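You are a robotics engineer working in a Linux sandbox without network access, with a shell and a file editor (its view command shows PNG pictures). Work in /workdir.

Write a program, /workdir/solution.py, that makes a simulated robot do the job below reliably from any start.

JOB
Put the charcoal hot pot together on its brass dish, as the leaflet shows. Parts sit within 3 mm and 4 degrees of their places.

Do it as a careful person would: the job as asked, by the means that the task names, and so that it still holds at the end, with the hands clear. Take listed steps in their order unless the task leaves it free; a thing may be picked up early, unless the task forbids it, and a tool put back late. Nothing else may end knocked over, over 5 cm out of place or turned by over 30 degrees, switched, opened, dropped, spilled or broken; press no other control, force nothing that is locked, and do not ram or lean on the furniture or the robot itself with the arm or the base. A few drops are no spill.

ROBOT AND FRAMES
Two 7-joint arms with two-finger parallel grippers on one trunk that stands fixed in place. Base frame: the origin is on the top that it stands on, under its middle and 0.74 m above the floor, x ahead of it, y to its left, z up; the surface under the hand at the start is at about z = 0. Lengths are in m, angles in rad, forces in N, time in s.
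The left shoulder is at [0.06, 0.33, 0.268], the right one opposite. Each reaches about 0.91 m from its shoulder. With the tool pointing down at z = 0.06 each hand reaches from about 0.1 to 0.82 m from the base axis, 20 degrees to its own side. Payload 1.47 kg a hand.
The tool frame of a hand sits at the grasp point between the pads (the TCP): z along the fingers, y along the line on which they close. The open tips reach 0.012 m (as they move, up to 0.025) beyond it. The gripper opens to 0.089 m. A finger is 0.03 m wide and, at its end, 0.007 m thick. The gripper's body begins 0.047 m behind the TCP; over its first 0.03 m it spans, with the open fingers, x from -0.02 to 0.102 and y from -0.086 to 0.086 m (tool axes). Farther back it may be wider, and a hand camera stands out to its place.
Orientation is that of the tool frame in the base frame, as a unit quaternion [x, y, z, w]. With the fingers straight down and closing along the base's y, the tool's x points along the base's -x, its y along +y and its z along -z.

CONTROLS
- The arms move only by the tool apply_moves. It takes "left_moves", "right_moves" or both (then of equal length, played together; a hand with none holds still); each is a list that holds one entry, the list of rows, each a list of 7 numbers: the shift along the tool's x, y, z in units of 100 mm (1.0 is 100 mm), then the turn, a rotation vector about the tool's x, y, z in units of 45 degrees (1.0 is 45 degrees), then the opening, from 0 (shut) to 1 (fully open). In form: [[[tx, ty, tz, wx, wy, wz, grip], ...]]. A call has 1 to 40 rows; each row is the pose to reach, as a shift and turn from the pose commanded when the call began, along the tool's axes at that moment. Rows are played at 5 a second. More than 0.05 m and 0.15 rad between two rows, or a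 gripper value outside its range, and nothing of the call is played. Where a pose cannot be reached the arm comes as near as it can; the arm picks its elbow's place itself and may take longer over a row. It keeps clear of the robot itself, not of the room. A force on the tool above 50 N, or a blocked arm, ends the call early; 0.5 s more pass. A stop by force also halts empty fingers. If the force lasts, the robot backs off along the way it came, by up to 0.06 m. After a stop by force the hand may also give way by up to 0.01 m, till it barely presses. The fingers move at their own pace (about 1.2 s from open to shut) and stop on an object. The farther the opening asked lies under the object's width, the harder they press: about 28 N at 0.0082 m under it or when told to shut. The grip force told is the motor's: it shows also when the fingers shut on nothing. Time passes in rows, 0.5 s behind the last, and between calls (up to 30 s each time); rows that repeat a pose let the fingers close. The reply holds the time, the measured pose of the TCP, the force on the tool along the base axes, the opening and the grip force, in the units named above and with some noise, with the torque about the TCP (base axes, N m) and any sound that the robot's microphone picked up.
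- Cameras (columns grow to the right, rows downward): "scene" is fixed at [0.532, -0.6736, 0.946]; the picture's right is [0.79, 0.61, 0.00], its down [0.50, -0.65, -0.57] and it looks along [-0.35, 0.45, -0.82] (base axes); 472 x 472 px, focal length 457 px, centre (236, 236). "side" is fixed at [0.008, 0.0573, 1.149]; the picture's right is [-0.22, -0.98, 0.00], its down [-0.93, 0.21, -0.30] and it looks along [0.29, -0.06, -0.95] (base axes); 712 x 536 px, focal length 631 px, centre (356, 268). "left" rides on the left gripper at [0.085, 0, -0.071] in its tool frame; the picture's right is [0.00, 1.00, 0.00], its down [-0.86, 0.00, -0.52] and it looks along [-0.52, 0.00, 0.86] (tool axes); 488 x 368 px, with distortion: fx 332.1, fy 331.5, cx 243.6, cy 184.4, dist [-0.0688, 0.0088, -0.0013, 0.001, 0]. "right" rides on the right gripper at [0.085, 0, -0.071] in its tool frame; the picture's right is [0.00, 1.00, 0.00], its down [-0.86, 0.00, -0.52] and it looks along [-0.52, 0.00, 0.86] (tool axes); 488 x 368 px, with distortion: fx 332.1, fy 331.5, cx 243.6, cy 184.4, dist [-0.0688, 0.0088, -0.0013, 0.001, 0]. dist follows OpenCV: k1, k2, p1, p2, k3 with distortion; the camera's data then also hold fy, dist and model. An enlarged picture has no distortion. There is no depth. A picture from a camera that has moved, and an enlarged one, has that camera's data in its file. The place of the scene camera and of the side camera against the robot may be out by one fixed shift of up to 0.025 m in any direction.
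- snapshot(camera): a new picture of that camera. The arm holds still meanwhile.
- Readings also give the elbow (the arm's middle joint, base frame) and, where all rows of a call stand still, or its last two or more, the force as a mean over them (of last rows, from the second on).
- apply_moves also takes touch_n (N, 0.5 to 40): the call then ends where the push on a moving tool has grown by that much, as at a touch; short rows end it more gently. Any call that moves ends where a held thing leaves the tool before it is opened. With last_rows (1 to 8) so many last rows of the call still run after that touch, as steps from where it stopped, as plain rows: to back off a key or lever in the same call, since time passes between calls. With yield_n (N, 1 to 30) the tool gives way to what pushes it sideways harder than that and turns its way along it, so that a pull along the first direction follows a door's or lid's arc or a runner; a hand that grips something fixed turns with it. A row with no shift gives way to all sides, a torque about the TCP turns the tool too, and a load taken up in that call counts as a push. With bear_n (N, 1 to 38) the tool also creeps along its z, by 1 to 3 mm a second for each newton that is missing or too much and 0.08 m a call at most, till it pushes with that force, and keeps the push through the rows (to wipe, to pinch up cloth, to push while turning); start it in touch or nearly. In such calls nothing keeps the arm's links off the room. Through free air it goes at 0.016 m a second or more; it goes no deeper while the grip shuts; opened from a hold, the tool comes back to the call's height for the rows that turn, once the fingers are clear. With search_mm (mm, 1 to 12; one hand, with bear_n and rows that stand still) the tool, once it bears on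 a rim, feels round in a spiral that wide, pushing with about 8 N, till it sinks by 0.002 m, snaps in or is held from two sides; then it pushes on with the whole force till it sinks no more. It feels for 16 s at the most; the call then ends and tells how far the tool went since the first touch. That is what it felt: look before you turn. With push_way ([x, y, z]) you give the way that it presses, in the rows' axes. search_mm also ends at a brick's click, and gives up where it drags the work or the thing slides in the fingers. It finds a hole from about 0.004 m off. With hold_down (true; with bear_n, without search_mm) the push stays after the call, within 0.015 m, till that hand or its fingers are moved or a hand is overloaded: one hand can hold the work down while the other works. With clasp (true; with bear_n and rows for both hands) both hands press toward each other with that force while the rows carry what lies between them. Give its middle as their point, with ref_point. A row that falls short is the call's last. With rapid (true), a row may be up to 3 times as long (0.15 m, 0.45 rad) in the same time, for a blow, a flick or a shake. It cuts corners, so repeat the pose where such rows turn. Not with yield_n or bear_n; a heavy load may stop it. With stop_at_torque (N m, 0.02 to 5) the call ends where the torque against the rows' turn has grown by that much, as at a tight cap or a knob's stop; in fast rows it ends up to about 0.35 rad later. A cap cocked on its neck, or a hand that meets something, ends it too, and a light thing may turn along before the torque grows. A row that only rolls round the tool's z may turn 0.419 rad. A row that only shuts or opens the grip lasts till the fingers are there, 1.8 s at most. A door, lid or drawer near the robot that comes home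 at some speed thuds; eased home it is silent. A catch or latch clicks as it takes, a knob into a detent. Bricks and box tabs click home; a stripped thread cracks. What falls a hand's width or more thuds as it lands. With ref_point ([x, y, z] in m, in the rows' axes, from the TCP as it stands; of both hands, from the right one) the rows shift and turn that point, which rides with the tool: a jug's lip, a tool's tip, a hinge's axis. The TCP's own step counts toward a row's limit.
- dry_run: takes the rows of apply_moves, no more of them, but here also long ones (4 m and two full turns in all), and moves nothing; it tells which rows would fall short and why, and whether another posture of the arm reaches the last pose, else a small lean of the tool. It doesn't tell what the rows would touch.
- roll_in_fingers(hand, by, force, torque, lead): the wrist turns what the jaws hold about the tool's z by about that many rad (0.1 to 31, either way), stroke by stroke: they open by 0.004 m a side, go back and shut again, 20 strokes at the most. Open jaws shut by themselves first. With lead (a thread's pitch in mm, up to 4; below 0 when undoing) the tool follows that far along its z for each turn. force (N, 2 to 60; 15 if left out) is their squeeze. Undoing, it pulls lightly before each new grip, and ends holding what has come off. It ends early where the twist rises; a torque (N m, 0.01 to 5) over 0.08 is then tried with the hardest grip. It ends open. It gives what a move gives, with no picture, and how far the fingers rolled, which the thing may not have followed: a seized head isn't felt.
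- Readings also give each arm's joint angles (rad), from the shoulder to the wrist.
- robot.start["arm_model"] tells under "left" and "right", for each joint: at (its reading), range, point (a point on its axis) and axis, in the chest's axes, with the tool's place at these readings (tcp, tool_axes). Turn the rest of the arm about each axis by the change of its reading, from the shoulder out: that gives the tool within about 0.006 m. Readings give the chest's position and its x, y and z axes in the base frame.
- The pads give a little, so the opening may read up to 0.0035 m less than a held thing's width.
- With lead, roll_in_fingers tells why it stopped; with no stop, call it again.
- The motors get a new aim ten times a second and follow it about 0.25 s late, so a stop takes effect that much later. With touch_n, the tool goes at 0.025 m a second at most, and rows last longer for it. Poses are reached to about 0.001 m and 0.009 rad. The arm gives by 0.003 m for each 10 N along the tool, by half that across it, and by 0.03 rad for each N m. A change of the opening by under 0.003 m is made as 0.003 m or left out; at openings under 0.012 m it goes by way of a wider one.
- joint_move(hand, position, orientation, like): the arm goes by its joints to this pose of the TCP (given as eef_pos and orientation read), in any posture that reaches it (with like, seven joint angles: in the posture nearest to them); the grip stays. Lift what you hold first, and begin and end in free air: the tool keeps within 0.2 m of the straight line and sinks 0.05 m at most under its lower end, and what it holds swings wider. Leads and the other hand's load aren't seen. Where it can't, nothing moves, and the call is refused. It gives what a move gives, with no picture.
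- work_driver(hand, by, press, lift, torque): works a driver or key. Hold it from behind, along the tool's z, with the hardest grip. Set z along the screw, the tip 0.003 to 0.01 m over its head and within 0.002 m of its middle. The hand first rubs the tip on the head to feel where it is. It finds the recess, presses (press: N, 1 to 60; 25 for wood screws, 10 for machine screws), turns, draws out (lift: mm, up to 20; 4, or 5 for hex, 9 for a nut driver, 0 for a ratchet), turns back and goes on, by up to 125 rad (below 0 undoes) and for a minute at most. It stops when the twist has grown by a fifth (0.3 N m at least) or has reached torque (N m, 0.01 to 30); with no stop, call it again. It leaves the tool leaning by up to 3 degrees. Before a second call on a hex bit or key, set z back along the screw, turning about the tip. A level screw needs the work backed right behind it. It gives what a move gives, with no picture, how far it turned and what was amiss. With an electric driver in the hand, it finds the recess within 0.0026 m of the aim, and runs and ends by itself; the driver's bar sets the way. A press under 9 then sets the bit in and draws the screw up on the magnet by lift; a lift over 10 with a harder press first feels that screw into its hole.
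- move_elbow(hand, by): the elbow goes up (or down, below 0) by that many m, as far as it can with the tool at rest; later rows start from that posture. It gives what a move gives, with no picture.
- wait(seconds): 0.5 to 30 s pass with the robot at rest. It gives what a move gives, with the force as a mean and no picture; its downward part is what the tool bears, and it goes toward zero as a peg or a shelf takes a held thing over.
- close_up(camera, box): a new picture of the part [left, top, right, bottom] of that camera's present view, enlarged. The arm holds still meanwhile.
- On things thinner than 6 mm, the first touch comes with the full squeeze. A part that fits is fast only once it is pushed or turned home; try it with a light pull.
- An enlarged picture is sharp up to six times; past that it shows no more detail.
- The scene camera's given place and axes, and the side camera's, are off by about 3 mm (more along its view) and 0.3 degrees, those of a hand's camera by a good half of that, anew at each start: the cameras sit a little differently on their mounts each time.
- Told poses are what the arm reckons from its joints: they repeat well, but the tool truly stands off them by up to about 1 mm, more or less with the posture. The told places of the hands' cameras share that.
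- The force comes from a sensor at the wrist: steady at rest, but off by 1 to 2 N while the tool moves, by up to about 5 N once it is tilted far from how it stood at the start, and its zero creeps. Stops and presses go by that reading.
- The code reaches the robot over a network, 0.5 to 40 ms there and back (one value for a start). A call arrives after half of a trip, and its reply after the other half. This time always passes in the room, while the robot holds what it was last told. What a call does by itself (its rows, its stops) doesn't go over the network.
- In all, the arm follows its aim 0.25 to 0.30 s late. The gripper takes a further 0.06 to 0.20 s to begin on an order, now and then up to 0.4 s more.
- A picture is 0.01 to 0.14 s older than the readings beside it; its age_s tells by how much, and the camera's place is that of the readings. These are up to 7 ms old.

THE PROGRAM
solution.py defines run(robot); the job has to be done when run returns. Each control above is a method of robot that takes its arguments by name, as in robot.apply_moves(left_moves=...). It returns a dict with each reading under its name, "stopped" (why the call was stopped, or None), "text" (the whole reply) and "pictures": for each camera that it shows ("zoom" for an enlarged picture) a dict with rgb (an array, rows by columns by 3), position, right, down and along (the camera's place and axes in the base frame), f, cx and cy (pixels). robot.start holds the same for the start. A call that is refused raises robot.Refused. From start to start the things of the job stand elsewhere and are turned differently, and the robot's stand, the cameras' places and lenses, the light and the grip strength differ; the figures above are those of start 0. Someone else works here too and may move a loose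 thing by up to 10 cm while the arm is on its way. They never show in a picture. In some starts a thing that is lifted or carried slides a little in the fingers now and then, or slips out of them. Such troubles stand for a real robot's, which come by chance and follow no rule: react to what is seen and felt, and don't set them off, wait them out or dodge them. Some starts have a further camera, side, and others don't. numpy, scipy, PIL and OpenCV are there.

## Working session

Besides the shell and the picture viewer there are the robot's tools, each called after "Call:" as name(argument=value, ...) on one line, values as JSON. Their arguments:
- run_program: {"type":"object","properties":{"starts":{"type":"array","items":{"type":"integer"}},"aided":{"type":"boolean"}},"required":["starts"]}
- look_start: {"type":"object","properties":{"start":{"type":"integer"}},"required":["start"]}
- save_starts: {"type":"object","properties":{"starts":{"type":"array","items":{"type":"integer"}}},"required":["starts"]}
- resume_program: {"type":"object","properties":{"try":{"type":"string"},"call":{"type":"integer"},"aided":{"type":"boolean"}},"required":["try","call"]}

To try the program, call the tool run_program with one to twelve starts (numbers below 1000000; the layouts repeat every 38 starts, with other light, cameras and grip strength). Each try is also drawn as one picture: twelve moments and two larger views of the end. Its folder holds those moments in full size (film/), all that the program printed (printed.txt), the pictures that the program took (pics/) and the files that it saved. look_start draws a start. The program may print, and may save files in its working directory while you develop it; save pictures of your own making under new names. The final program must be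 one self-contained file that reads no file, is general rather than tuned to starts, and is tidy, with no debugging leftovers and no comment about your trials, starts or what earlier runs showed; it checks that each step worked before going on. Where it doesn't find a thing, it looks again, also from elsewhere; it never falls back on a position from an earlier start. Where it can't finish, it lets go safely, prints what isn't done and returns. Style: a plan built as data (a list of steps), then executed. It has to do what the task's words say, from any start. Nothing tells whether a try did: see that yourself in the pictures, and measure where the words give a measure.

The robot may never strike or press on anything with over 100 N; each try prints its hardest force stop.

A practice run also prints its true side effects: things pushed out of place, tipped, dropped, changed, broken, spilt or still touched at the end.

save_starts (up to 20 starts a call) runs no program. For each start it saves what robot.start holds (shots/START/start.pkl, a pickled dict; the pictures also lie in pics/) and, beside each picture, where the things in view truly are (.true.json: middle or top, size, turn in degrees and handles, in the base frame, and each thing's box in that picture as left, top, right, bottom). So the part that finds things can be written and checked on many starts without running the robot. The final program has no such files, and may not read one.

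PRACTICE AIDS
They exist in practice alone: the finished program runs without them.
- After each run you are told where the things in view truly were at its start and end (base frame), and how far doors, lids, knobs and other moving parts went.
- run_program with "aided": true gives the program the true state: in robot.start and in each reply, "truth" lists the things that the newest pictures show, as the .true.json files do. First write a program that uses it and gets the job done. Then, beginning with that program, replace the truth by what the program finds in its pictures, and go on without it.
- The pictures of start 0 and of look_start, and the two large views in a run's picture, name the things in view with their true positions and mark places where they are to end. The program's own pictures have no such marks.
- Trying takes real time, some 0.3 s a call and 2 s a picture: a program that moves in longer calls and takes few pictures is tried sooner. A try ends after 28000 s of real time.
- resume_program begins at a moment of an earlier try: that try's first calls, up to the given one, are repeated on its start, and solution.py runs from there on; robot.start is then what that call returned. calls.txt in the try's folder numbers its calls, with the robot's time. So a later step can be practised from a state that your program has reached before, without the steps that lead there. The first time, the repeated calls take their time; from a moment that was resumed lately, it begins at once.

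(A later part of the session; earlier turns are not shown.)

View /workdir/runs/038_start250/film.png

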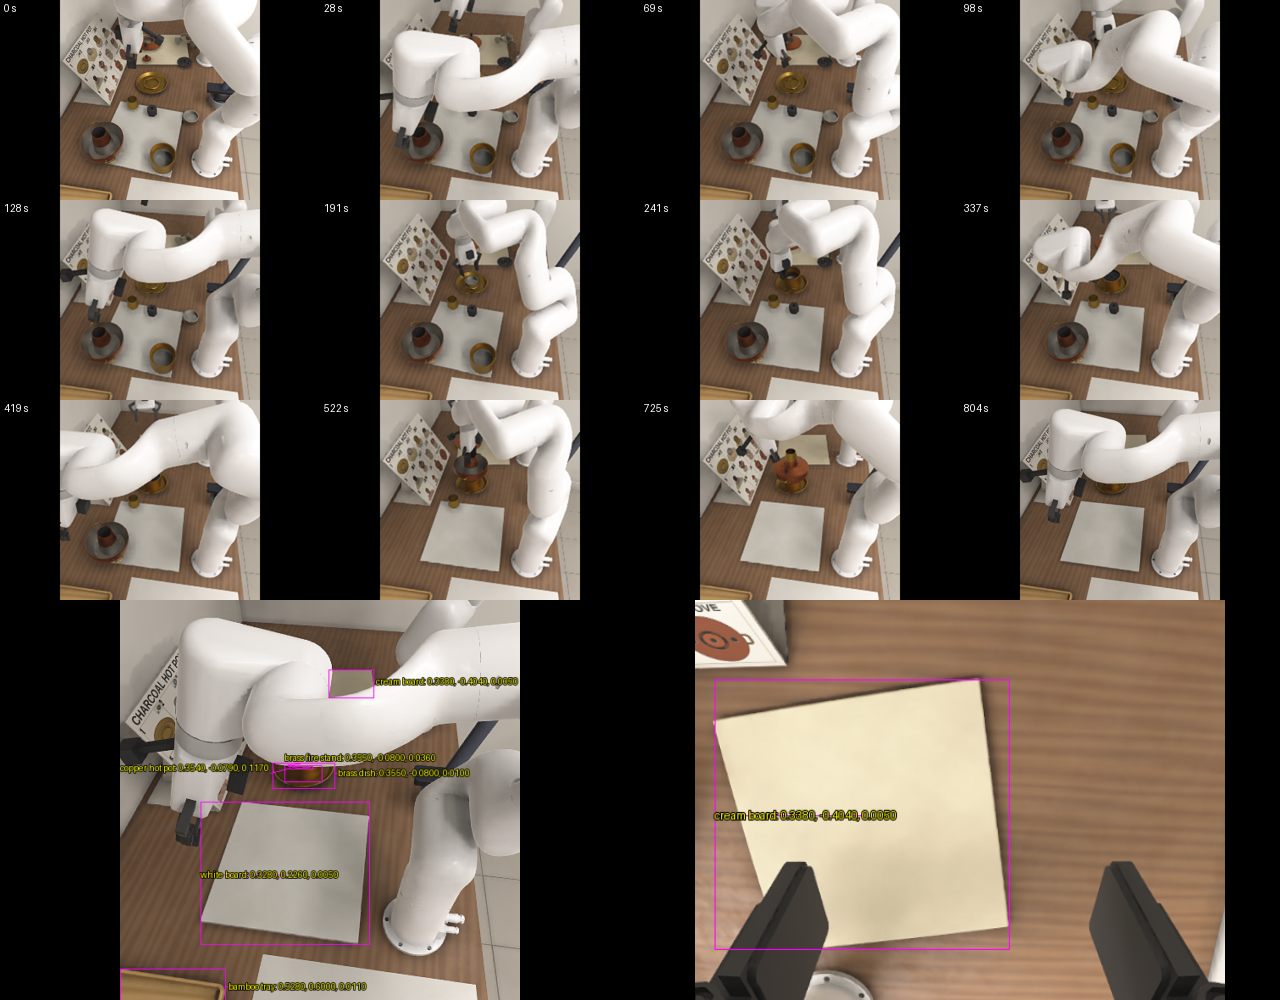

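```bash
cd /workdir; ls runs/038_start250 runs/038_start250/film; awk '{print $4, $5,$6,$7,$8}' runs/038_start250/calls.txt | sort | uniq -c; sed -n 185,270p runs/038_start250/calls.txt | tr '\n' ';'; ls runs/038_start250/pics | wc -l; ls runs/038_start250/pics | head -20
```

```text
runs/038_start250:
calls.txt
film
film.png
pics
printed.txt
solution.py

runs/038_start250/film:
00_0s.png
01_28s.png
02_69s.png
03_98s.png
04_128s.png
05_191s.png
06_241s.png
07_337s.png
08_419s.png
09_522s.png
10_725s.png
11_804s.png
    243 apply_moves    
    132 close_up    
     67 dry_run    
      9 move_elbow    
185 334.0 s apply_moves;186 336.9 s apply_moves;187 339.1 s apply_moves;188 339.1 s close_up;189 339.1 s close_up;190 340.5 s close_up;191 340.9 s dry_run;192 345.4 s apply_moves;193 347.8 s apply_moves;194 347.8 s close_up;195 347.8 s dry_run;196 350.6 s apply_moves;197 350.6 s close_up;198 352.6 s dry_run;199 355.7 s apply_moves;200 355.7 s close_up;201 355.8 s dry_run;202 359.0 s apply_moves;203 359.0 s close_up;204 363.3 s dry_run;205 366.5 s apply_moves;206 366.5 s close_up;207 366.6 s dry_run;208 369.3 s apply_moves;209 369.3 s close_up;210 372.3 s dry_run;211 374.1 s apply_moves;212 377.4 s apply_moves;213 377.4 s close_up;214 380.4 s apply_moves;215 382.2 s apply_moves;216 383.5 s apply_moves;217 383.5 s close_up;218 388.5 s apply_moves;219 389.2 s apply_moves;220 389.3 s close_up;221 389.3 s close_up;222 392.1 s apply_moves;223 396.2 s apply_moves;224 397.7 s apply_moves;225 400.5 s apply_moves;226 400.5 s dry_run;227 405.1 s apply_moves;228 406.9 s apply_moves;229 408.6 s apply_moves;230 408.6 s close_up;231 408.7 s close_up;232 409.7 s close_up;233 410.1 s dry_run;234 414.6 s apply_moves;235 415.9 s apply_moves;236 416.0 s close_up;237 416.0 s dry_run;238 419.0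 s apply_moves;239 419.0 s close_up;240 427.4 s dry_run;241 431.9 s apply_moves;242 431.9 s close_up;243 432.0 s dry_run;244 435.0 s apply_moves;245 435.0 s close_up;246 437.2 s dry_run;247 438.4 s apply_moves;248 443.0 s apply_moves;249 444.5 s apply_moves;250 444.5 s close_up;251 448.5 s apply_moves;252 453.1 s apply_moves;253 454.6 s apply_moves;254 455.9 s move_elbow;255 459.9 s apply_moves;256 461.1 s move_elbow;257 462.3 s apply_moves;258 462.3 s dry_run;259 466.9 s apply_moves;260 468.5 s apply_moves;261 468.5 s close_up;262 468.8 s dry_run;263 473.3 s apply_moves;264 474.9 s apply_moves;265 474.9 s dry_run;266 479.5 s apply_moves;267 480.8 s apply_moves;268 480.8 s close_up;269 480.9 s dry_run;270 483.9 s apply_moves;272
000_left.json
000_left.png
000_right.json
000_right.png
000_scene.json
000_scene.png
000_side.json
000_side.png
008_zoom.json
008_zoom.png
011_zoom.json
011_zoom.png
013_zoom.json
013_zoom.png
016_zoom.json
016_zoom.png
018_zoom.json
018_zoom.png
021_zoom.json
021_zoom.png
```

```bash
cd /workdir; grep -n "^class \|^def \|^    def \|^# ----" solution.py | sed -n 55,220p
```

```text
307:def middle_of(body):
311:def cloud_of(body):
315:def nudged(body, step):
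321:def turned_over(body):
325:def step_between(body, other):
329:def clearance(points, bodies, enough=0.03):
338:def skyline(points, bodies, margin):
340:    def cells(cloud):
349:def knob(x, top):
409:def tip_reach(opening):
414:def fingers(tool, opening):
419:# ---------------------------------------------------------------- fitting shapes to pictures
421:def camera_pose(picture):
427:def ramp(value, zero, one):
431:def sample(image, pixels):
436:def colour_maps(rgb):
447:class View:
450:    def __init__(self, picture, camera, tool, opening):
462:    def eye(self):
465:    def project(self, points):
469:    def sees(self, points, blockers=()):
477:    def edges_of(self, body, blockers):
482:    def match(self, edges, spread):
500:    def pull(self, edges, middle, width):
510:    def scale(self, point):
514:    def colour_match(self, body, blockers):
530:def fit(body, views, blockers=(), spread=4 * MM, slack=FREE, rounds=14):
552:def doubt(body, view, blockers, slack):
562:def quality(body, views, blockers=()):
574:def showing(body, views, blockers):
579:def ranked(rated):
583:def best_of(bodies, views, blockers):
588:def best_turn(body, views, blockers=(), slack=FREE):
610:def best_fit(body, views, blockers=(), slack=FREE):
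625:def window_bearing(stand, views):
642:def find_leaflet(views, places):
655:def template(shape, tilt, direction, turn):
669:def attitudes(shape, tilts):
677:class Sweep:
681:    def __init__(self, views, low, high):
689:    def from_above(self, view):
708:    def erase(self, body):
719:    def layer(self, index):
729:    def under(self, point):
735:    def guesses(self, shape, attitude, floor):
755:    def find(self, shape, others, tilts, floors=(5 * MM,)):
772:    def search(self, shape, others, floors=(5 * MM,)):
777:def overlaps(body, others):
786:# ---------------------------------------------------------------- one arm
788:class Arm:
792:    def __init__(self, robot, name):
806:    def read(self, reply):
814:    def load(self):
817:    def note_load(self, body):
820:    def placing(self, pose):
824:    def polar(self, pose):
831:    def from_polar(self, values):
836:    def posture(self, pose):
849:    def strain(self, pose):
861:    def limbs(self, pose=None, opening=None):
869:    def cloud(self, pose, opening=None):
874:    def way(self, start, end, step=0.04):
888:    def route(self, goals, step):
892:    def viewpoints(self, target, azimuth, slant, distance, aside=0.0):
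904:    def rows(self, poses):
914:    def is_at(self, pose):
917:    def is_twisted(self):
921:    def can_follow(self, goals):
928:    def play(self, poses, **guard):
942:    def go(self, *goals, step=0.04):
948:    def feel(self, goal, force, step):
952:    def grip(self, opening):
957:    def unwind(self, pose):
964:    def raise_elbow(self):
971:    def look(self, points=None):
990:# ---------------------------------------------------------------- how the parts are handled
992:class Grip:
999:    def __init__(self, point, depth, width, opening, roll=0, spin=0):
1003:    def options(self, fold):
1057:def assembly(shapes):
1063:def drawn_back(tool):
1067:def resting_poses(shape, grasp, spot):
1076:class Job:
1079:    def __init__(self, robot):
1093:    def seat(self, shape, x, y, yaw):
1096:    def seated(self, shape):
1099:    def offset_of(self, body):
1103:    def stack(self):
1106:    def bodies(self, but=None):
1110:    def off_axis(self, points):
1113:    def off_walls(self, points):
1116:    def has_elbow_room(self, arm, pose):
1121:    def arm_for(self, point):
1128:    def other(self, arm):
1133:    def in_the_open(self, arm, pose):
1143:    def course(self, arm, goal):
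1156:    def make_way(self, arm, poses):
1164:    def can_travel(self, arm, goal, *onward):
1167:    def travel(self, arm, goal):
1174:    def overhead(self, arm, aside, pitch):
1178:    def park(self, arm):
1193:    def overlooks(self, arm, pose, point):
1198:    def has_room(self, arm, pose):
1204:    def aim(self, arm, target, *sight):
1220:    def stand_by(self, arm):
1227:    def scan(self, pitch=0.3, near=0.04, far=0.62, wide=0.62):
1238:    def pictures(self, arm, sights, points):
1249:    def look_at(self, arm, point, distance, points=None, turn=0.0):
1257:    def look_round(self, arm, body):
1264:    def look_closely(self, body, turn=0.0):
1269:    def inspect(self, guesses, others):
1282:    def confirm(self, found, others):
1294:    def sweeps(self, point):
1304:    def locate(self, shape):
1322:    def find_site(self):
1337:    def find_window(self):
1343:    def calibrate(self):
1360:    def survey(self):
1378:    def sight(self, view, marks, *bodies):
1386:    def close_look(self, arm, *bodies):
1390:    def side_views(self, *bodies):
1402:    def check_site(self):
1412:    def measure(self, body, views):
1423:    def relate(self, body, views):
1455:    def crowding(self, arm, tool, opening, bodies, floor=0.0):
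1465:    def choose_grasp(self, arm, body, grips, goals):
1502:    def pick(self, body, grips, goals):
1536:    def over_seat(self, body, height, share=0.5):
1545:    def sits(self, body, share):
1549:    def still_holds(self, arm):
1553:    def line_up(self, arm, height):
1570:    def insert(self, arm, seat):
1586:    def let_go(self, arm):
1595:    def free_spot(self, arm, shape):
1610:    def set_down(self, arm, pose):
1618:    def set_aside(self, shape):
1624:    def make_room(self):
1631:    def fit_part(self, shape):
1650:    def check_fit(self, shape):
1668:    def review(self, shape, views):
1676:    def go_back_to(self, shape):
1686:    def build_up_to(self, shape):
1691:    def clear_hands(self):
1707:    def give_up(self):
1718:# ---------------------------------------------------------------- the plan
1739:def carry_out(job, step):
1755:def run(robot):
```

```bash
cd /workdir; sed -n 786,1075p solution.py
```

```text
# ---------------------------------------------------------------- one arm

class Arm:
    """Moves one hand and takes pictures with its camera."""
    UPPER_ARM, FOREARM, CRANK, HAND = 0.298, 0.351, 0.076, 0.247

    def __init__(self, robot, name):
        self.robot, self.name = robot, name
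        self.side = 1 if name == "left" else -1
        start = robot.start
        self.shoulder = np.add(start["arm_model"][name]["point"][0], start["chest position"])
        self.column = Body(COLUMN, frame(self.shoulder))
        self.asked_opening = FULL_OPENING
        self.read(start)
        self.easy_joints = self.joints[:6] + [0.0]
        self.lens = start["pictures"][name]
        self.mount = inverse(self.pose) @ camera_pose(self.lens)
        self.camera_error = np.zeros(3)
        self.held = None  # a body in the tool's frame

    def read(self, reply):
        turn = Rotation.from_quat(reply[self.name + "_orientation"]).as_rotvec()
        self.pose = frame(reply[self.name + "_eef_pos"], turn)
        self.opening = reply[self.name + "_opening"]
        self.elbow = np.array(reply[self.name + "_elbow"])
        self.joints = list(reply[self.name + "_joint angles"])
        return reply

    def load(self):
        return Body(self.held.shape, self.pose @ self.held.pose)

    def note_load(self, body):
        self.held = Body(body.shape, inverse(self.pose) @ body.pose)

    def placing(self, pose):
        """The tool pose that brings the held part to a pose."""
        return pose @ inverse(self.held.pose)

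    def polar(self, pose):
        """Radius, bearing and height about the shoulder; the wrist's turn; the tool's lean."""
        out = pose[:3, 3] - self.shoulder
        lean = swing(-UP, pose[:3, 2])
        yaw = bearing((frame(turn=-lean) @ pose)[:3, 0])
        return np.r_[length(out[:2]), bearing(out), pose[2, 3], wrap(yaw - bearing(out)), lean[:2]]

    def from_polar(self, values):
        radius, angle, z, turn, *lean = values
        position = np.r_[self.shoulder[:2], z] + radius * heading(angle)
        return frame(position, lean + [0]) @ spun(angle + turn) @ FLIP

    def posture(self, pose):
        """With the elbow up: the back of the hand, the wrist, and the way the forearm points."""
        axis = pose[:3, 2]
        heel = pose[:3, 3] - self.HAND * axis
        forearm = (heel - self.shoulder) * (1, 1, 0)
        for _ in range(2):
            wrist = heel - self.CRANK * unit(forearm - (forearm @ axis) * axis)
            span = wrist - self.shoulder
            bend = (self.FOREARM ** 2 + span @ span - self.UPPER_ARM ** 2) / (2 * self.FOREARM * length(span))
            slope = np.arcsin(unit(span)[2]) - np.arccos(min(bend, 1)) - 0.22
            forearm = np.cos(slope) * heading(bearing(span)) + np.sin(slope) * UP
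        return heel, wrist, forearm

    def strain(self, pose):
        """How awkward a tool pose is for the arm: about 0 at ease, infinite out of reach."""
        heel, wrist, forearm = self.posture(pose)
        crank, span = unit(heel - wrist), length(wrist - self.shoulder)
        ahead = (wrist - self.shoulder) @ heading(bearing(heel - self.shoulder))
        bend = np.arctan2(forearm @ crank, forearm @ pose[:3, 2])
        turn = np.arccos(np.clip(crank @ pose[:3, 0], -1, 1))
        if not (0.115 < span < 0.635 and ahead > 0.06 and bend > 0.3 and turn < 2.75 and heel[2] < 0.63):
            return np.inf
        return (0.05 * turn + 2 * max(0, turn - 2.2) + 2 * max(0, 0.7 - bend)
                + 20 * max(0, 0.14 - ahead) + 20 * max(0, span - 0.59))

    def limbs(self, pose=None, opening=None):
        """Fingers, palm, wrist and forearm as bodies: where they are, or would be at a pose."""
        pose = self.pose if pose is None else pose
        heel, wrist, forearm = self.posture(pose)
        return [*fingers(pose, opening or self.opening), Body(PALM, pose),
                Body(LINK, frame(heel, swing(UP, unit(wrist - heel)))),
                Body(LINK, frame(wrist - 0.08 * forearm, swing(UP, -forearm)))]

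    def cloud(self, pose, opening=None):
        """Points all over the limbs and the held part at a tool pose."""
        clouds = [apply(limb.pose, limb.shape.cloud[::3]) for limb in self.limbs(pose, opening)]
        return np.vstack(clouds + ([apply(pose, cloud_of(self.held))] if self.held else []))

    def way(self, start, end, step=0.04):
        """Poses along a straight line, bent round the arm's foot, that spare the wrist's stop."""
        first, last = self.polar(start), self.polar(end)
        values = np.linspace(first, last, 50)
        out = np.linspace(start[:2, 3], end[:2, 3], 50) - self.shoulder[:2]
        values[:, 0] = np.maximum(length(out), min(first[0], last[0], 0.26))
        values[:, 1] = bearing(out.T)
        radius, angle, z, turn, *lean = np.diff(values, axis=0).T
        strides = np.maximum(length(np.c_[radius, angle * values[1:, 0], z]),
                             0.3 * (np.abs(angle + turn) + np.hypot(*lean)))
        gone = np.r_[0, np.cumsum(strides + 1e-9)]
        marks = np.linspace(0, gone[-1], int(gone[-1] / step) + 2)[1:]
        return [self.from_polar([np.interp(mark, gone, column) for column in values.T]) for mark in marks]

    def route(self, goals, step):
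        """The way through several poses."""
        return [pose for start, end in zip([self.pose] + goals, goals) for pose in self.way(start, end, step)]

    def viewpoints(self, target, azimuth, slant, distance, aside=0.0):
        """Poses from which the camera looks down at a target about like that, the easiest first."""
        options = []
        for turn, change, ahead, further in itertools.product(
                (0, -0.35, 0.35), np.arange(-0.6, 0.7, 0.15), (-0.12, 0, 0.12), (0, -0.04, 0.04, 0.09)):
            pose = pointing_down(target, azimuth + turn, 0.42 + ahead - slant - change)
            sight = apply(pitched(-0.42 - ahead), (distance + further) * UP) + (0, aside, 0)
            pose = pose @ frame(-sight - self.mount[:3, 3])
            cost = self.strain(pose) + abs(turn) + abs(change) + 0.5 * abs(ahead) + 5 * abs(further)
            options += [(-cost, pose)] if cost < np.inf else []
        return [pose for _, pose in ranked(options)]

    def rows(self, poses):
        rows, turn = [], np.zeros(3)
        for pose in poses:
            step = inverse(self.pose) @ pose
            short = turn_of(step)
            turn = min(short, short - 2 * np.pi * unit(short), key=lambda t: length(t - turn))
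            rows.append(np.r_[step[:3, 3] / 0.1, turn / (np.pi / 4),
                              self.asked_opening / FULL_OPENING].tolist())
        return {self.name + "_moves": [rows]}

    def is_at(self, pose):
        return is_near(self.pose, pose, 7 * MM, 4 * DEG)

    def is_twisted(self):
        """Whether the wrist has folded over to the wrong side."""
        return self.joints[5] < 0.1 or abs(self.joints[4]) > 2

    def can_follow(self, goals):
        """Ask the robot whether the hand can pass through these poses from where it is."""
        try:
            return "fall short" not in self.robot.dry_run(**self.rows(self.route(goals, 0.15)[:40]))["text"]
        except self.robot.Refused:
            return False

    def play(self, poses, **guard):
        """Pass through the poses; tells why the arm was stopped on the way, if it was."""
        for first in range(0, len(poses), 20):
            stretch = poses[first:first + 20]
            try:
                reply = self.read(self.robot.apply_moves(**self.rows(stretch), **guard))
            except self.robot.Refused as refusal:
                raise OutOfReach(f"the {self.name} hand cannot move so: {refusal}") from refusal
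            if reply["stopped"]:
                return reply["stopped"]
            if not self.is_at(stretch[-1]):
                raise OutOfReach(f"the {self.name} hand fell short")
        return None

    def go(self, *goals, step=0.04):
        """Move through free air and come to rest."""
        stopped = self.play(self.route(list(goals), step) + [goals[-1]])
        if stopped:
            raise Trouble(f"the {self.name} hand was {stopped}")

    def feel(self, goal, force, step):
        """Move slowly toward a pose, until the hand is there or meets something."""
        self.play(self.way(self.pose, goal, step), touch_n=force)

    def grip(self, opening):
        if opening != self.asked_opening or opening == 0:
            self.asked_opening = float(np.clip(opening, 0, FULL_OPENING))
            self.play([self.pose] * 3)

    def unwind(self, pose):
        """Go to a pose by the joints, in a posture like the one the arm began in."""
        orientation = Rotation.from_matrix(pose[:3, :3]).as_quat().tolist()
        with suppress(self.robot.Refused):
            self.read(self.robot.joint_move(hand=self.name, position=pose[:3, 3].tolist(),
                                            orientation=orientation, like=self.easy_joints))

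    def raise_elbow(self):
        """Bring the elbow back over the arm if turning the wrist has swung it aside."""
        out = self.posture(self.pose)[1] - self.shoulder
        if abs((self.elbow - self.shoulder) @ unit(np.cross(UP, out))) > 0.08:
            with suppress(self.robot.Refused):
                self.read(self.robot.move_elbow(hand=self.name, by=0.3))

    def look(self, points=None):
        """A picture of the whole field of view, or one enlarged around the points."""
        size = np.array(self.lens["rgb"].shape[1::-1])
        low, high = np.zeros(2), size
        if points is not None:
            local = apply(inverse(self.pose @ self.mount), points)
            pixels = (local[:, :2] / np.maximum(local[:, 2:], 0.02) * self.lens["f"]
                      + (self.lens["cx"], self.lens["cy"]))
            low, high = np.clip(pixels.min(0) - 16, 0, size), np.clip(pixels.max(0) + 16, 0, size)
            half = size / 2 * max(((high - low) / size).max(), 0.2)
            centre = np.clip((low + high) / 2, half, size - half)
            low, high = centre - half, centre + half
        box = [int(round(value)) for value in (*low, *high)]
        picture = self.robot.close_up(camera=self.name, box=box)["pictures"]["zoom"]
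        told = camera_pose(picture)
        tool = told @ inverse(self.mount)
        return View(picture, told @ frame(self.camera_error), tool, self.opening)


# ---------------------------------------------------------------- how the parts are handled

class Grip:
    """Where the pads pinch a part (mm, in its frame), with the tips `depth` beyond that point.

    The tool comes from above and closes along x, unless it is rolled about y (degrees);
    `spin` turns the whole grip about the part's axis.
    """

    def __init__(self, point, depth, width, opening, roll=0, spin=0):
        self.place = spun(spin * DEG) @ frame(np.array(point) * MM, (0, roll * DEG, 0)) @ spun(np.pi / 2)
        self.depth, self.width, self.opening = depth * MM, width * MM, opening * MM

    def options(self, fold):
        """Tool poses in the part's frame, each with how far it is from the plain one."""
        centred = length(self.place[:2, 3]) == 0
        for spin, side, pitch, shallow in itertools.product(
                around(fold or 18), around(1 if centred else 2), np.arange(-90, 91, 15) * DEG, (0, 5 * MM)):
            back = frame((self.depth - shallow - tip_reach(self.width)) * UP)
            grasp = spun(spin) @ self.place @ pointing_down(0 * UP, side, pitch) @ back
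            yield grasp, abs(pitch) + 80 * shallow


# seat: the height of the part's foot over the table; halts: the heights over the seat at which it
# is lined up with its base, and last the one at which it is let go (all in mm); grips: the one to
# fit it with, then those for when it is hemmed in or has toppled.
Part = namedtuple("Part", "base seat halts grips")
PARTS = {
    PAN: Part(DISH, 5, (22, -0.3),
              [Grip((0, 0, 20), 7, 71, 89), Grip((0, 0, 6), 7, 71, 89, roll=180),
               Grip((26, 0, 13), 9, 26, 48, roll=90)]),
    STAND: Part(DISH, 5, (40, 18, -0.3),
                [Grip((47.3, 0, 56), 8, 6, 26), Grip((47.3, 0, 8), 8, 6, 26, roll=180),
                 Grip((40, 0, 31), 9, 62, 84, roll=90)]),
    GRATE: Part(STAND, 45, (32, -0.3),
                [Grip((0, 0, 20), 9, 12, 36), Grip((35, 0, 3), 10, 6, 26, roll=90)]),
    BRIQUETTE: Part(STAND, 51, (34, -0.3),
                    [Grip((0, 0, 30), 10, 41, 64), Grip((0, 0, 26), 8, 47, 68, spin=30),
                     Grip((1, 0, 20), 9, 40, 62, roll=90)]),
    POT: Part(STAND, 57, (48, 20, -0.3),
              [Grip((0, 0, 107), 12, 61, 86), Grip((43, 0, 2), 7, 6, 26, roll=180)]),
    DIVIDER: Part(POT, 71, (118, 42, -0.3),
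                  [Grip((0, 62, 35), 10, 3, 24), Grip((0, 62, 20), 10, 3, 24, roll=180)]),
    LID: Part(POT, 119, (70, 16, 8, 1.8),
              [Grip((58, 0, 35), 7, 17.5, 24), Grip((78, 0, 5), 9, 10, 32, roll=101, spin=90),
               *(Grip((59, 0, 16.5), 9, 59, 76, roll=198, spin=spin) for spin in (30, 90, 150))]),
    PIPE: Part(POT, 165, (22, 16, 4),
               [Grip((0, 0, 37), 10, 52, 78), Grip((0, 0, 14), 8, 56, 80, roll=180),
                Grip((14, 0, 26), 9, 52, 74, roll=90)]),
    CAP: Part(PIPE, 210, (17, 11, 3),
              [Grip((0, 0, 25), 8, 17.5, 40), Grip((0, 0, 6), 8, 54, 76, roll=180)])}
SEATS = {DISH: 0.0, **{shape: part.seat * MM for shape, part in PARTS.items()}}
EASIEST_FIRST = (POT, LID, STAND, GRATE, CAP, BRIQUETTE, PIPE, PAN, DIVIDER)
UNSEEN = np.diag(np.array([1.5 * MM, 1.5 * MM, 0.7 * MM, 0.002, 0.002, 0.03]) ** 2)
LAST_KNOWN = np.diag(np.array([MM, MM, MM, 0.03, 0.03, 0.03]) ** 2)
BOARDS = 0.012  # the height of the boards that the parts lie on, and a little more
HEADROOM = 0.135  # an empty hand above this height clears any part, wherever it may lie
SIDE_ROOM = 0.75  # the arms keep within this much to the right of the dish: a wall stands beyond
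BERTH = 0.028  # the gap kept to the other arm, and by a watching hand to everything
APPROACH = 0.05  # how far a hand goes straight along its fingers to a part, and back from it
LEAN = 66 * DEG  # the most that a hand leans while it takes or puts a part
TOLERANCE = np.array([3 * MM, 4 * DEG])
CLOSE_ENOUGH = 0.9  # the share of the tolerance that leaves room for the error in measuring
TRIES, SEARCHES = 10, 3  # how often a step is tried, and the whole table searched for it


@lru_cache(maxsize=None)
def assembly(shapes):
    """The parts that have been put together, as one shape."""
    solids = [Moved(solid, frame(SEATS[shape] * UP)) for shape in shapes for solid in shape.solids]
    return Shape("hot pot", solids, fold=2 if POT in shapes else 0)


def drawn_back(tool):
    return tool @ frame(-APPROACH * UP)


def resting_poses(shape, grasp, spot):
    """Poses on a spot in which a part that is held like that stands as upright as the hand allows."""
    lean = swing(grasp[:3, 2], -UP)
    for tilt in {max(0.0, length(lean) - share * LEAN) for share in (0.1, 0.5, 0.75, 0.99)}:
        pose = frame(turn=tilt * unit(lean)) @ frame(-shape.middle)
        pose = lifted(pose, -apply(pose, shape.cloud)[:, 2].min())
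        yield from (frame(spot, turn * UP) @ pose for turn in around(12))
```

```bash
cd /workdir; sed -n 1076,1420p solution.py
```

```text
class Job:
    """What the robot knows of the table, and the actions that PLAN is made of."""

    def __init__(self, robot):
        self.arms = [Arm(robot, "left"), Arm(robot, "right")]
        self.site = np.eye(4)  # the pose of the dish, turned as the leaflet's parts are
        self.built = []
        self.offsets = dict.fromkeys(SEATS, np.zeros(3))  # x, y and yaw of the fitted parts, from the site
        self.misfit = None  # a part that was found off its place and has not been taken up since
        self.loose = {}
        self.fixtures = {MAST: Body(MAST, np.eye(4))}
        self.taken = None  # where the held part came from, and the opening it was held with
        self.wall = np.inf  # how far ahead the table ends
        self.search_turns = itertools.cycle([1.2, -1.2, 1.9, -0.6])
        self.tried = []  # grasps of the present part, so that another is chosen after a failure
        self.blocked = []  # tool poses on the way to which the fingers met something

    def seat(self, shape, x, y, yaw):
        return frame((x, y, SEATS[shape])) @ self.site @ spun(yaw)

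    def seated(self, shape):
        return Body(shape, self.seat(shape, *self.offsets[shape]))

    def offset_of(self, body):
        turn, fold = yaw_of(body.pose) - yaw_of(self.site), body.shape.fold
        return np.r_[(body.pose - self.site)[:2, 3], wrap(turn, 2 * np.pi / fold) if fold else 0.0]

    def stack(self):
        return [self.seated(shape) for shape in self.built]

    def bodies(self, but=None):
        known = [*self.stack(), *self.loose.values(), *self.fixtures.values()]
        return [body for body in known if body.shape is not but]

    def off_axis(self, points):
        return length(points[..., :2] - self.site[:2, 3])

    def off_walls(self, points):
        return min(self.wall - points[:, 0].max(), points[:, 1].min() - self.site[1, 3] + SIDE_ROOM)

    def has_elbow_room(self, arm, pose):
        """Whether the elbow keeps off the walls: it swings back as the hand nears the arm's foot."""
        _, wrist, _ = arm.posture(pose)
        return self.off_walls(wrist - arm.FOREARM * heading(bearing(wrist - arm.shoulder))[None]) > 0.05

    def arm_for(self, point):
        """The arm on whose side of the site a point lies, unless it lies at the other's foot."""
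        aside, nearer = point[1] - self.site[1, 3], self.arms[int(point[1] < 0)]
        if abs(aside) < 0.05 or length((point - nearer.shoulder)[:2]) < 0.28:
            return nearer
        return self.arms[int(aside < 0)]

    def other(self, arm):
        return self.arms[int(arm is self.arms[0])]

    # ------------------------------------------------------------ getting about

    def in_the_open(self, arm, pose):
        """A pose, shifted out from under the pot's rim so that the hand can rise from it."""
        point = apply(pose, middle_of(arm.held) if arm.held else 0 * UP)
        if POT in self.built and 0.04 < self.off_axis(point) < 0.25 and point[2] < SEATS[LID]:
            column = np.vstack(arm.cloud(pose) + np.arange(0.01, 0.13, 0.005)[:, None, None] * UP)
            for shift in np.arange(0, 0.09, 0.01)[:, None] * heading(bearing(point - self.site[:3, 3])):
                if clearance(column + shift, [self.seated(POT), self.seated(LID)]) > 4 * MM:
                    return frame(shift) @ pose
        return pose

    def course(self, arm, goal):
        """Poses that take a hand, and what it holds, just over everything in its way to a goal."""
        start, end = self.in_the_open(arm, arm.pose), self.in_the_open(arm, goal)
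        poses = np.array([start] + arm.way(start, end, 0.025 if arm.held else 0.035))
        clouds, heights = np.array([arm.cloud(pose) for pose in poses]), poses[:, 2, 3]
        tops = np.maximum(skyline(clouds, self.bodies(), 0.03), BOARDS) + 0.022
        rises = (np.maximum(tops, 0 if arm.held else HEADROOM) - clouds[..., 2]).max(1)
        needed = heights + (rises if arm.held else np.maximum(rises, 0))
        needed = (needed - 2.5 * length(poses[:, None, :2, 3] - poses[:, :2, 3])).max(1)
        needed = np.minimum(np.maximum.accumulate(needed), np.maximum.accumulate(needed[::-1])[::-1])
        poses = [lifted(pose, rise) for pose, rise in zip(poses, needed - heights)]
        return [start, poses[0], *poses, poses[-1], end, goal]

    def make_way(self, arm, poses):
        """Get the other hand away from the poses that this one is going to."""
        other, swept = self.other(arm), np.vstack([arm.cloud(pose) for pose in poses])
        if clearance(swept, other.limbs()) < BERTH:
            self.park(other)
            if clearance(swept, other.limbs()) < BERTH / 3:
                raise OutOfReach(f"the {other.name} hand is in the way")

    def can_travel(self, arm, goal, *onward):
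        return arm.can_follow([*self.course(arm, goal)[1::3], goal, *onward])

    def travel(self, arm, goal):
        poses = self.course(arm, goal)
        self.make_way(arm, poses)
        arm.go(*poses, step=0.03 if arm.held else 0.04)
        if not arm.held:
            arm.raise_elbow()

    def overhead(self, arm, aside, pitch):
        """A pose high over the table, so far to the arm's side of the site."""
        return pointing_down((0.42, self.site[1, 3] + arm.side * aside, 0.34), 0, pitch)

    def park(self, arm):
        """Take a hand that holds nothing out to its own side, open and with its wrist at ease."""
        if arm.held:
            return
        pose = self.overhead(arm, 0.44, 0.3)
        with suppress(OutOfReach):
            if not arm.is_at(pose):
                arm.go(*self.course(arm, pose))
        if arm.is_twisted() or not arm.is_at(pose):
            with suppress(OutOfReach):
                arm.go(lifted(arm.pose, pose[2, 3] - arm.pose[2, 3]))
            arm.unwind(pose)
        arm.raise_elbow()
        arm.grip(FULL_OPENING)

    def overlooks(self, arm, pose, point):
        """Whether the camera would see a point from a tool pose, or have the hot pot in between."""
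        ray = np.linspace(point, apply(pose, arm.mount[:3, 3]), 150)
        return self.off_axis(point) < LID.radius or clearance(ray, self.stack()) > 3 * MM

    def has_room(self, arm, pose):
        points, other = arm.cloud(pose, FULL_OPENING), self.other(arm)
        return (points[:, 2].min() > HEADROOM and self.off_walls(points) > BERTH
                and self.has_elbow_room(arm, pose)
                and clearance(points, [*self.bodies(), *other.limbs(), other.column]) > BERTH)

    def aim(self, arm, target, *sight):
        """Take a hand's camera to a viewpoint that has room for it and a free line of sight."""
        poses = arm.viewpoints(target, *sight)
        for parked in ([arm] if arm.is_twisted() else [], self.arms if poses else []):
            for hand in parked:
                self.park(hand)
            free = (pose for pose in poses if self.has_room(arm, pose) and self.overlooks(arm, pose, target))
            for pose in itertools.islice(free, 0, 40, 4):
                if not is_near(arm.pose, pose, 0.02, 8 * DEG):
                    if not self.can_travel(arm, pose):
                        continue
                    self.travel(arm, pose)
                arm.grip(FULL_OPENING)
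                return
        raise OutOfReach(f"the {arm.name} hand has no place to look from")

    def stand_by(self, arm):
        """Take a hand to its own side, from where it watches the top of the hot pot."""
        top = max(SEATS[shape] + shape.height for shape in self.built)
        self.aim(arm, apply(self.site, 0.8 * top * UP), arm.side * 75 * DEG, 58 * DEG, 0.4)

    # ------------------------------------------------------------ finding things

    def scan(self, pitch=0.3, near=0.04, far=0.62, wide=0.62):
        """Sweep both cameras over the table on either side of the site."""
        views = []
        for arm in self.arms:
            self.park(self.other(arm))
            for aside in (0.1, 0.27, 0.44):
                with suppress(OutOfReach):
                    self.travel(arm, self.overhead(arm, aside, pitch))
                views.append(arm.look())
        return Sweep(views, (near, self.site[1, 3] - wide), (far, self.site[1, 3] + wide))

    def pictures(self, arm, sights, points):
        """Pictures from those of the viewpoints that the hand can get to."""
        if self.built:
            self.stand_by(self.other(arm))
        views = []
        for sight in sights:
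            with suppress(OutOfReach):
                self.aim(arm, *sight)
                views.append(arm.look(points))
        return views

    def look_at(self, arm, point, distance, points=None, turn=0.0):
        """Two pictures of a place, taken side by side."""
        out = point - arm.shoulder
        slant = np.interp(length(out[:2]), (0.15, 0.45), (0.6, 0.2)) + 0.2 * abs(turn)
        azimuth = bearing(out) + arm.side * turn
        sights = [(point, azimuth, slant, distance, aside * distance) for aside in (-0.25, 0.25)]
        return self.pictures(arm, sights, points)

    def look_round(self, arm, body):
        """Pictures of a body from three sides."""
        middle = middle_of(body)
        ahead = bearing(middle - arm.shoulder)
        sights = [(middle, ahead + arm.side * turn, 0.6, 0.3) for turn in (-1.9, 0, 1.9)]
        return self.pictures(arm, sights, cloud_of(body))

    def look_closely(self, body, turn=0.0):
        middle = middle_of(body)
        return self.look_at(self.arm_for(middle), middle, 0.25 + 0.7 * body.shape.height,
                            middle + 1.2 * (cloud_of(body) - middle), turn)

    def inspect(self, guesses, others):
        """Look closely at a place, in doubt from two sides; gives the guess that is borne out, if any."""
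        views = self.look_closely(guesses[0])
        fits = ranked(best_fit(guess, views, others) for guess in guesses)
        fits.append(best_fit(turned_over(fits[0][1]), views, others))
        _, body = ranked((score + 0.03 * body.pose[2, 2], body) for score, body in fits)[0]
        score, body = best_of([body, best_turn(body, views, others)], views, others)
        if CONVINCING <= score < CERTAIN:
            further = showing(body, self.look_closely(body, next(self.search_turns)), others)
            if further:
                score = (score + best_fit(body, further, others)[0]) / 2
        return body if score >= CONVINCING and showing(body, views, others) else None

    def confirm(self, found, others):
        """Inspect the likeliest places of a search until one is borne out."""
        guesses = [body for _, body in ranked((score - 0.15 * (tilt_of(body.pose) > 0.5), body)
                                              for score, body in found if score > 0.25)]
        for _ in range(4):
            here = [length(middle_of(body) - middle_of(guesses[0])) < 0.03 for body in guesses]
            body = self.inspect(list(itertools.compress(guesses, here))[:5], others) if guesses else None
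            if body:
                return body
            guesses = [body for body, near in zip(guesses, here) if not near]
        return None

    def sweeps(self, point):
        """Ever wider searches: twice about a point, over the table's middle, its back and its front."""
        if point is not None:
            arm, point = self.arm_for(point), point * (1, 1, 0.5)
            for turn in (0, next(self.search_turns)):
                yield Sweep(self.look_at(arm, point, 0.38, turn=turn), point[:2] - 0.18, point[:2] + 0.18)
        yield self.scan()
        yield self.scan(0.85, 0.4, 0.8, 0.75)
        yield self.scan(0.0, -0.1, 0.45, 0.75)

    def locate(self, shape):
        """The pose of a loose part: where it was last seen, or else wherever it has got to."""
        last, others = self.loose.get(shape), self.bodies(but=shape)
        body = last and self.inspect([last], others)
        for sweep in () if body else self.sweeps(last and middle_of(last)):
            on_things = sweep.search(shape, others, np.arange(5 * MM, SEATS[shape] + 0.04, 0.02))
            for other in others:
                sweep.erase(other)
            body = self.confirm(on_things + sweep.search(shape, others), others)
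            if body:
                break
        if not body:
            raise NotFound(f"the {shape.name} is nowhere to be seen")
        if shape is BRIQUETTE and body.pose[2, 2] < 0:
            body = turned_over(body)
        self.loose[shape] = body
        return body

    def find_site(self):
        """Search for the dish, with whatever stands on it."""
        whole = assembly(tuple(self.built) or (DISH,))
        others = [*self.loose.values(), *self.fixtures.values()]
        for sweep in self.sweeps(apply(self.site, whole.middle) if self.built else None):
            body = self.confirm(sweep.find(whole, [], UPRIGHT, (0.0,)), others)
            if body:
                turn = wrap(yaw_of(body.pose) - yaw_of(self.site), np.pi) if whole.fold else 0.0
                self.site = frame(body.pose[:3, 3] * (1, 1, 0), (yaw_of(self.site) + turn) * UP)
                self.built = self.built or [DISH]
                if STAND in self.built and not whole.fold:
                    self.find_window()
                return
        raise NotFound("the brass dish is nowhere to be seen")

    def find_window(self):
        """Turn the site as the fire stand is turned: the leaflet lines the other parts up with it."""
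        stand = self.seated(STAND)
        views = self.look_round(self.arm_for(middle_of(stand)), stand) + self.side_views()
        self.site = frame(self.site[:3, 3], (window_bearing(stand, views) + np.pi / 2) * UP)

    def calibrate(self):
        """Find how far each camera sits off its told place: all its views must show one dish."""
        for arm in self.arms:
            views = self.look_round(arm, self.seated(DISH))
            matrix, places = 0.1 * np.eye(3, 5), np.zeros(3)
            for view in views:
                score, dish = best_fit(self.seated(DISH), [view])
                if score >= CONVINCING:
                    matrix = np.vstack([matrix, np.c_[-view.camera[:3, :3], np.eye(3, 2)]])
                    places = np.r_[places, middle_of(dish) - DISH.middle]
            solution = np.linalg.lstsq(matrix, places, rcond=None)[0]
            if len(places) < 9 or np.abs(matrix @ solution - places).max() > 3 * MM:
                self.find_site()
                raise Trouble("the views of the dish do not agree")
            arm.camera_error += solution[:3]
            self.site[:2, 3] = solution[3:]

    def survey(self):
        """Note roughly where the leaflet stands and where each loose part lies."""
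        sweep = self.scan()
        behind_dish = self.site[:3, 3] + np.mgrid[0.08:0.34:0.02, -0.2:0.21:0.02, 0:1].reshape(3, -1).T
        score, leaflet = find_leaflet(sweep.views, behind_dish)
        if score >= CONVINCING:
            self.fixtures[LEAFLET], self.wall = leaflet, cloud_of(leaflet)[:, 0].max() + 0.01
        for body in self.bodies():
            sweep.erase(body)
        for shape in EASIEST_FIRST:
            found = [] if shape in self.loose else sweep.find(shape, self.bodies(), UPRIGHT)
            if found and found[0][0] > 0.5:
                self.loose[shape] = found[0][1]
                sweep.erase(self.loose[shape])
        for shape in [shape for shape in EASIEST_FIRST if shape not in self.loose]:
            others = self.bodies()
            self.loose[shape] = self.confirm(sweep.search(shape, others), others) or self.locate(shape)

    def sight(self, view, marks, *bodies):
        """How far off its place a view shows the first of some wide parts that it shows; else None."""
        for mark in [self.seated(shape) for shape in marks if shape in self.built]:
            score, seen = best_fit(mark, [view], [*bodies, *self.bodies(but=mark.shape)], LEVEL)
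            if score >= CONVINCING:
                return middle_of(seen) - middle_of(mark)
        return None

    def close_look(self, arm, *bodies):
        """A picture of the hot pot and of the bodies over it."""
        return arm.look(np.vstack([cloud_of(body) for body in [*self.stack(), *bodies]]))

    def side_views(self, *bodies):
        """Pictures of the hot pot from the left and the right, made to agree on where the dish is."""
        for arm in self.arms:
            self.stand_by(arm)
        views = []
        for view in [self.close_look(arm, *bodies) for arm in self.arms]:
            shift = self.sight(view, (DISH, POT))
            if shift is not None:
                view.camera = frame(-shift) @ view.camera
                views.append(view)
        return views

    def check_site(self):
        """Make sure that the dish is where it was."""
        for arm in self.arms:
            self.stand_by(arm)
            shift = self.sight(self.close_look(arm), (DISH, POT))
            if shift is not None:
                self.site = frame(shift * (1, 1, 0)) @ self.site
                return
        self.find_site()

    def measure(self, body, views):
        """Where a fitted part has come to rest, or None; it is measured finest if it lies flat."""
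        shape, others = body.shape, self.bodies(but=body.shape)
        score, body = best_fit(body, views, others)
        if score < CONVINCING and not (shape is POT and LID in self.built):
            return None
        flat = frame((*middle_of(body)[:2], SEATS[shape]), yaw_of(body.pose) * UP)
        if is_near(flat, body.pose, 1.8 * MM, 3 * DEG):
            return fit(Body(shape, flat), views, others, 1.5 * MM, LEVEL)
```

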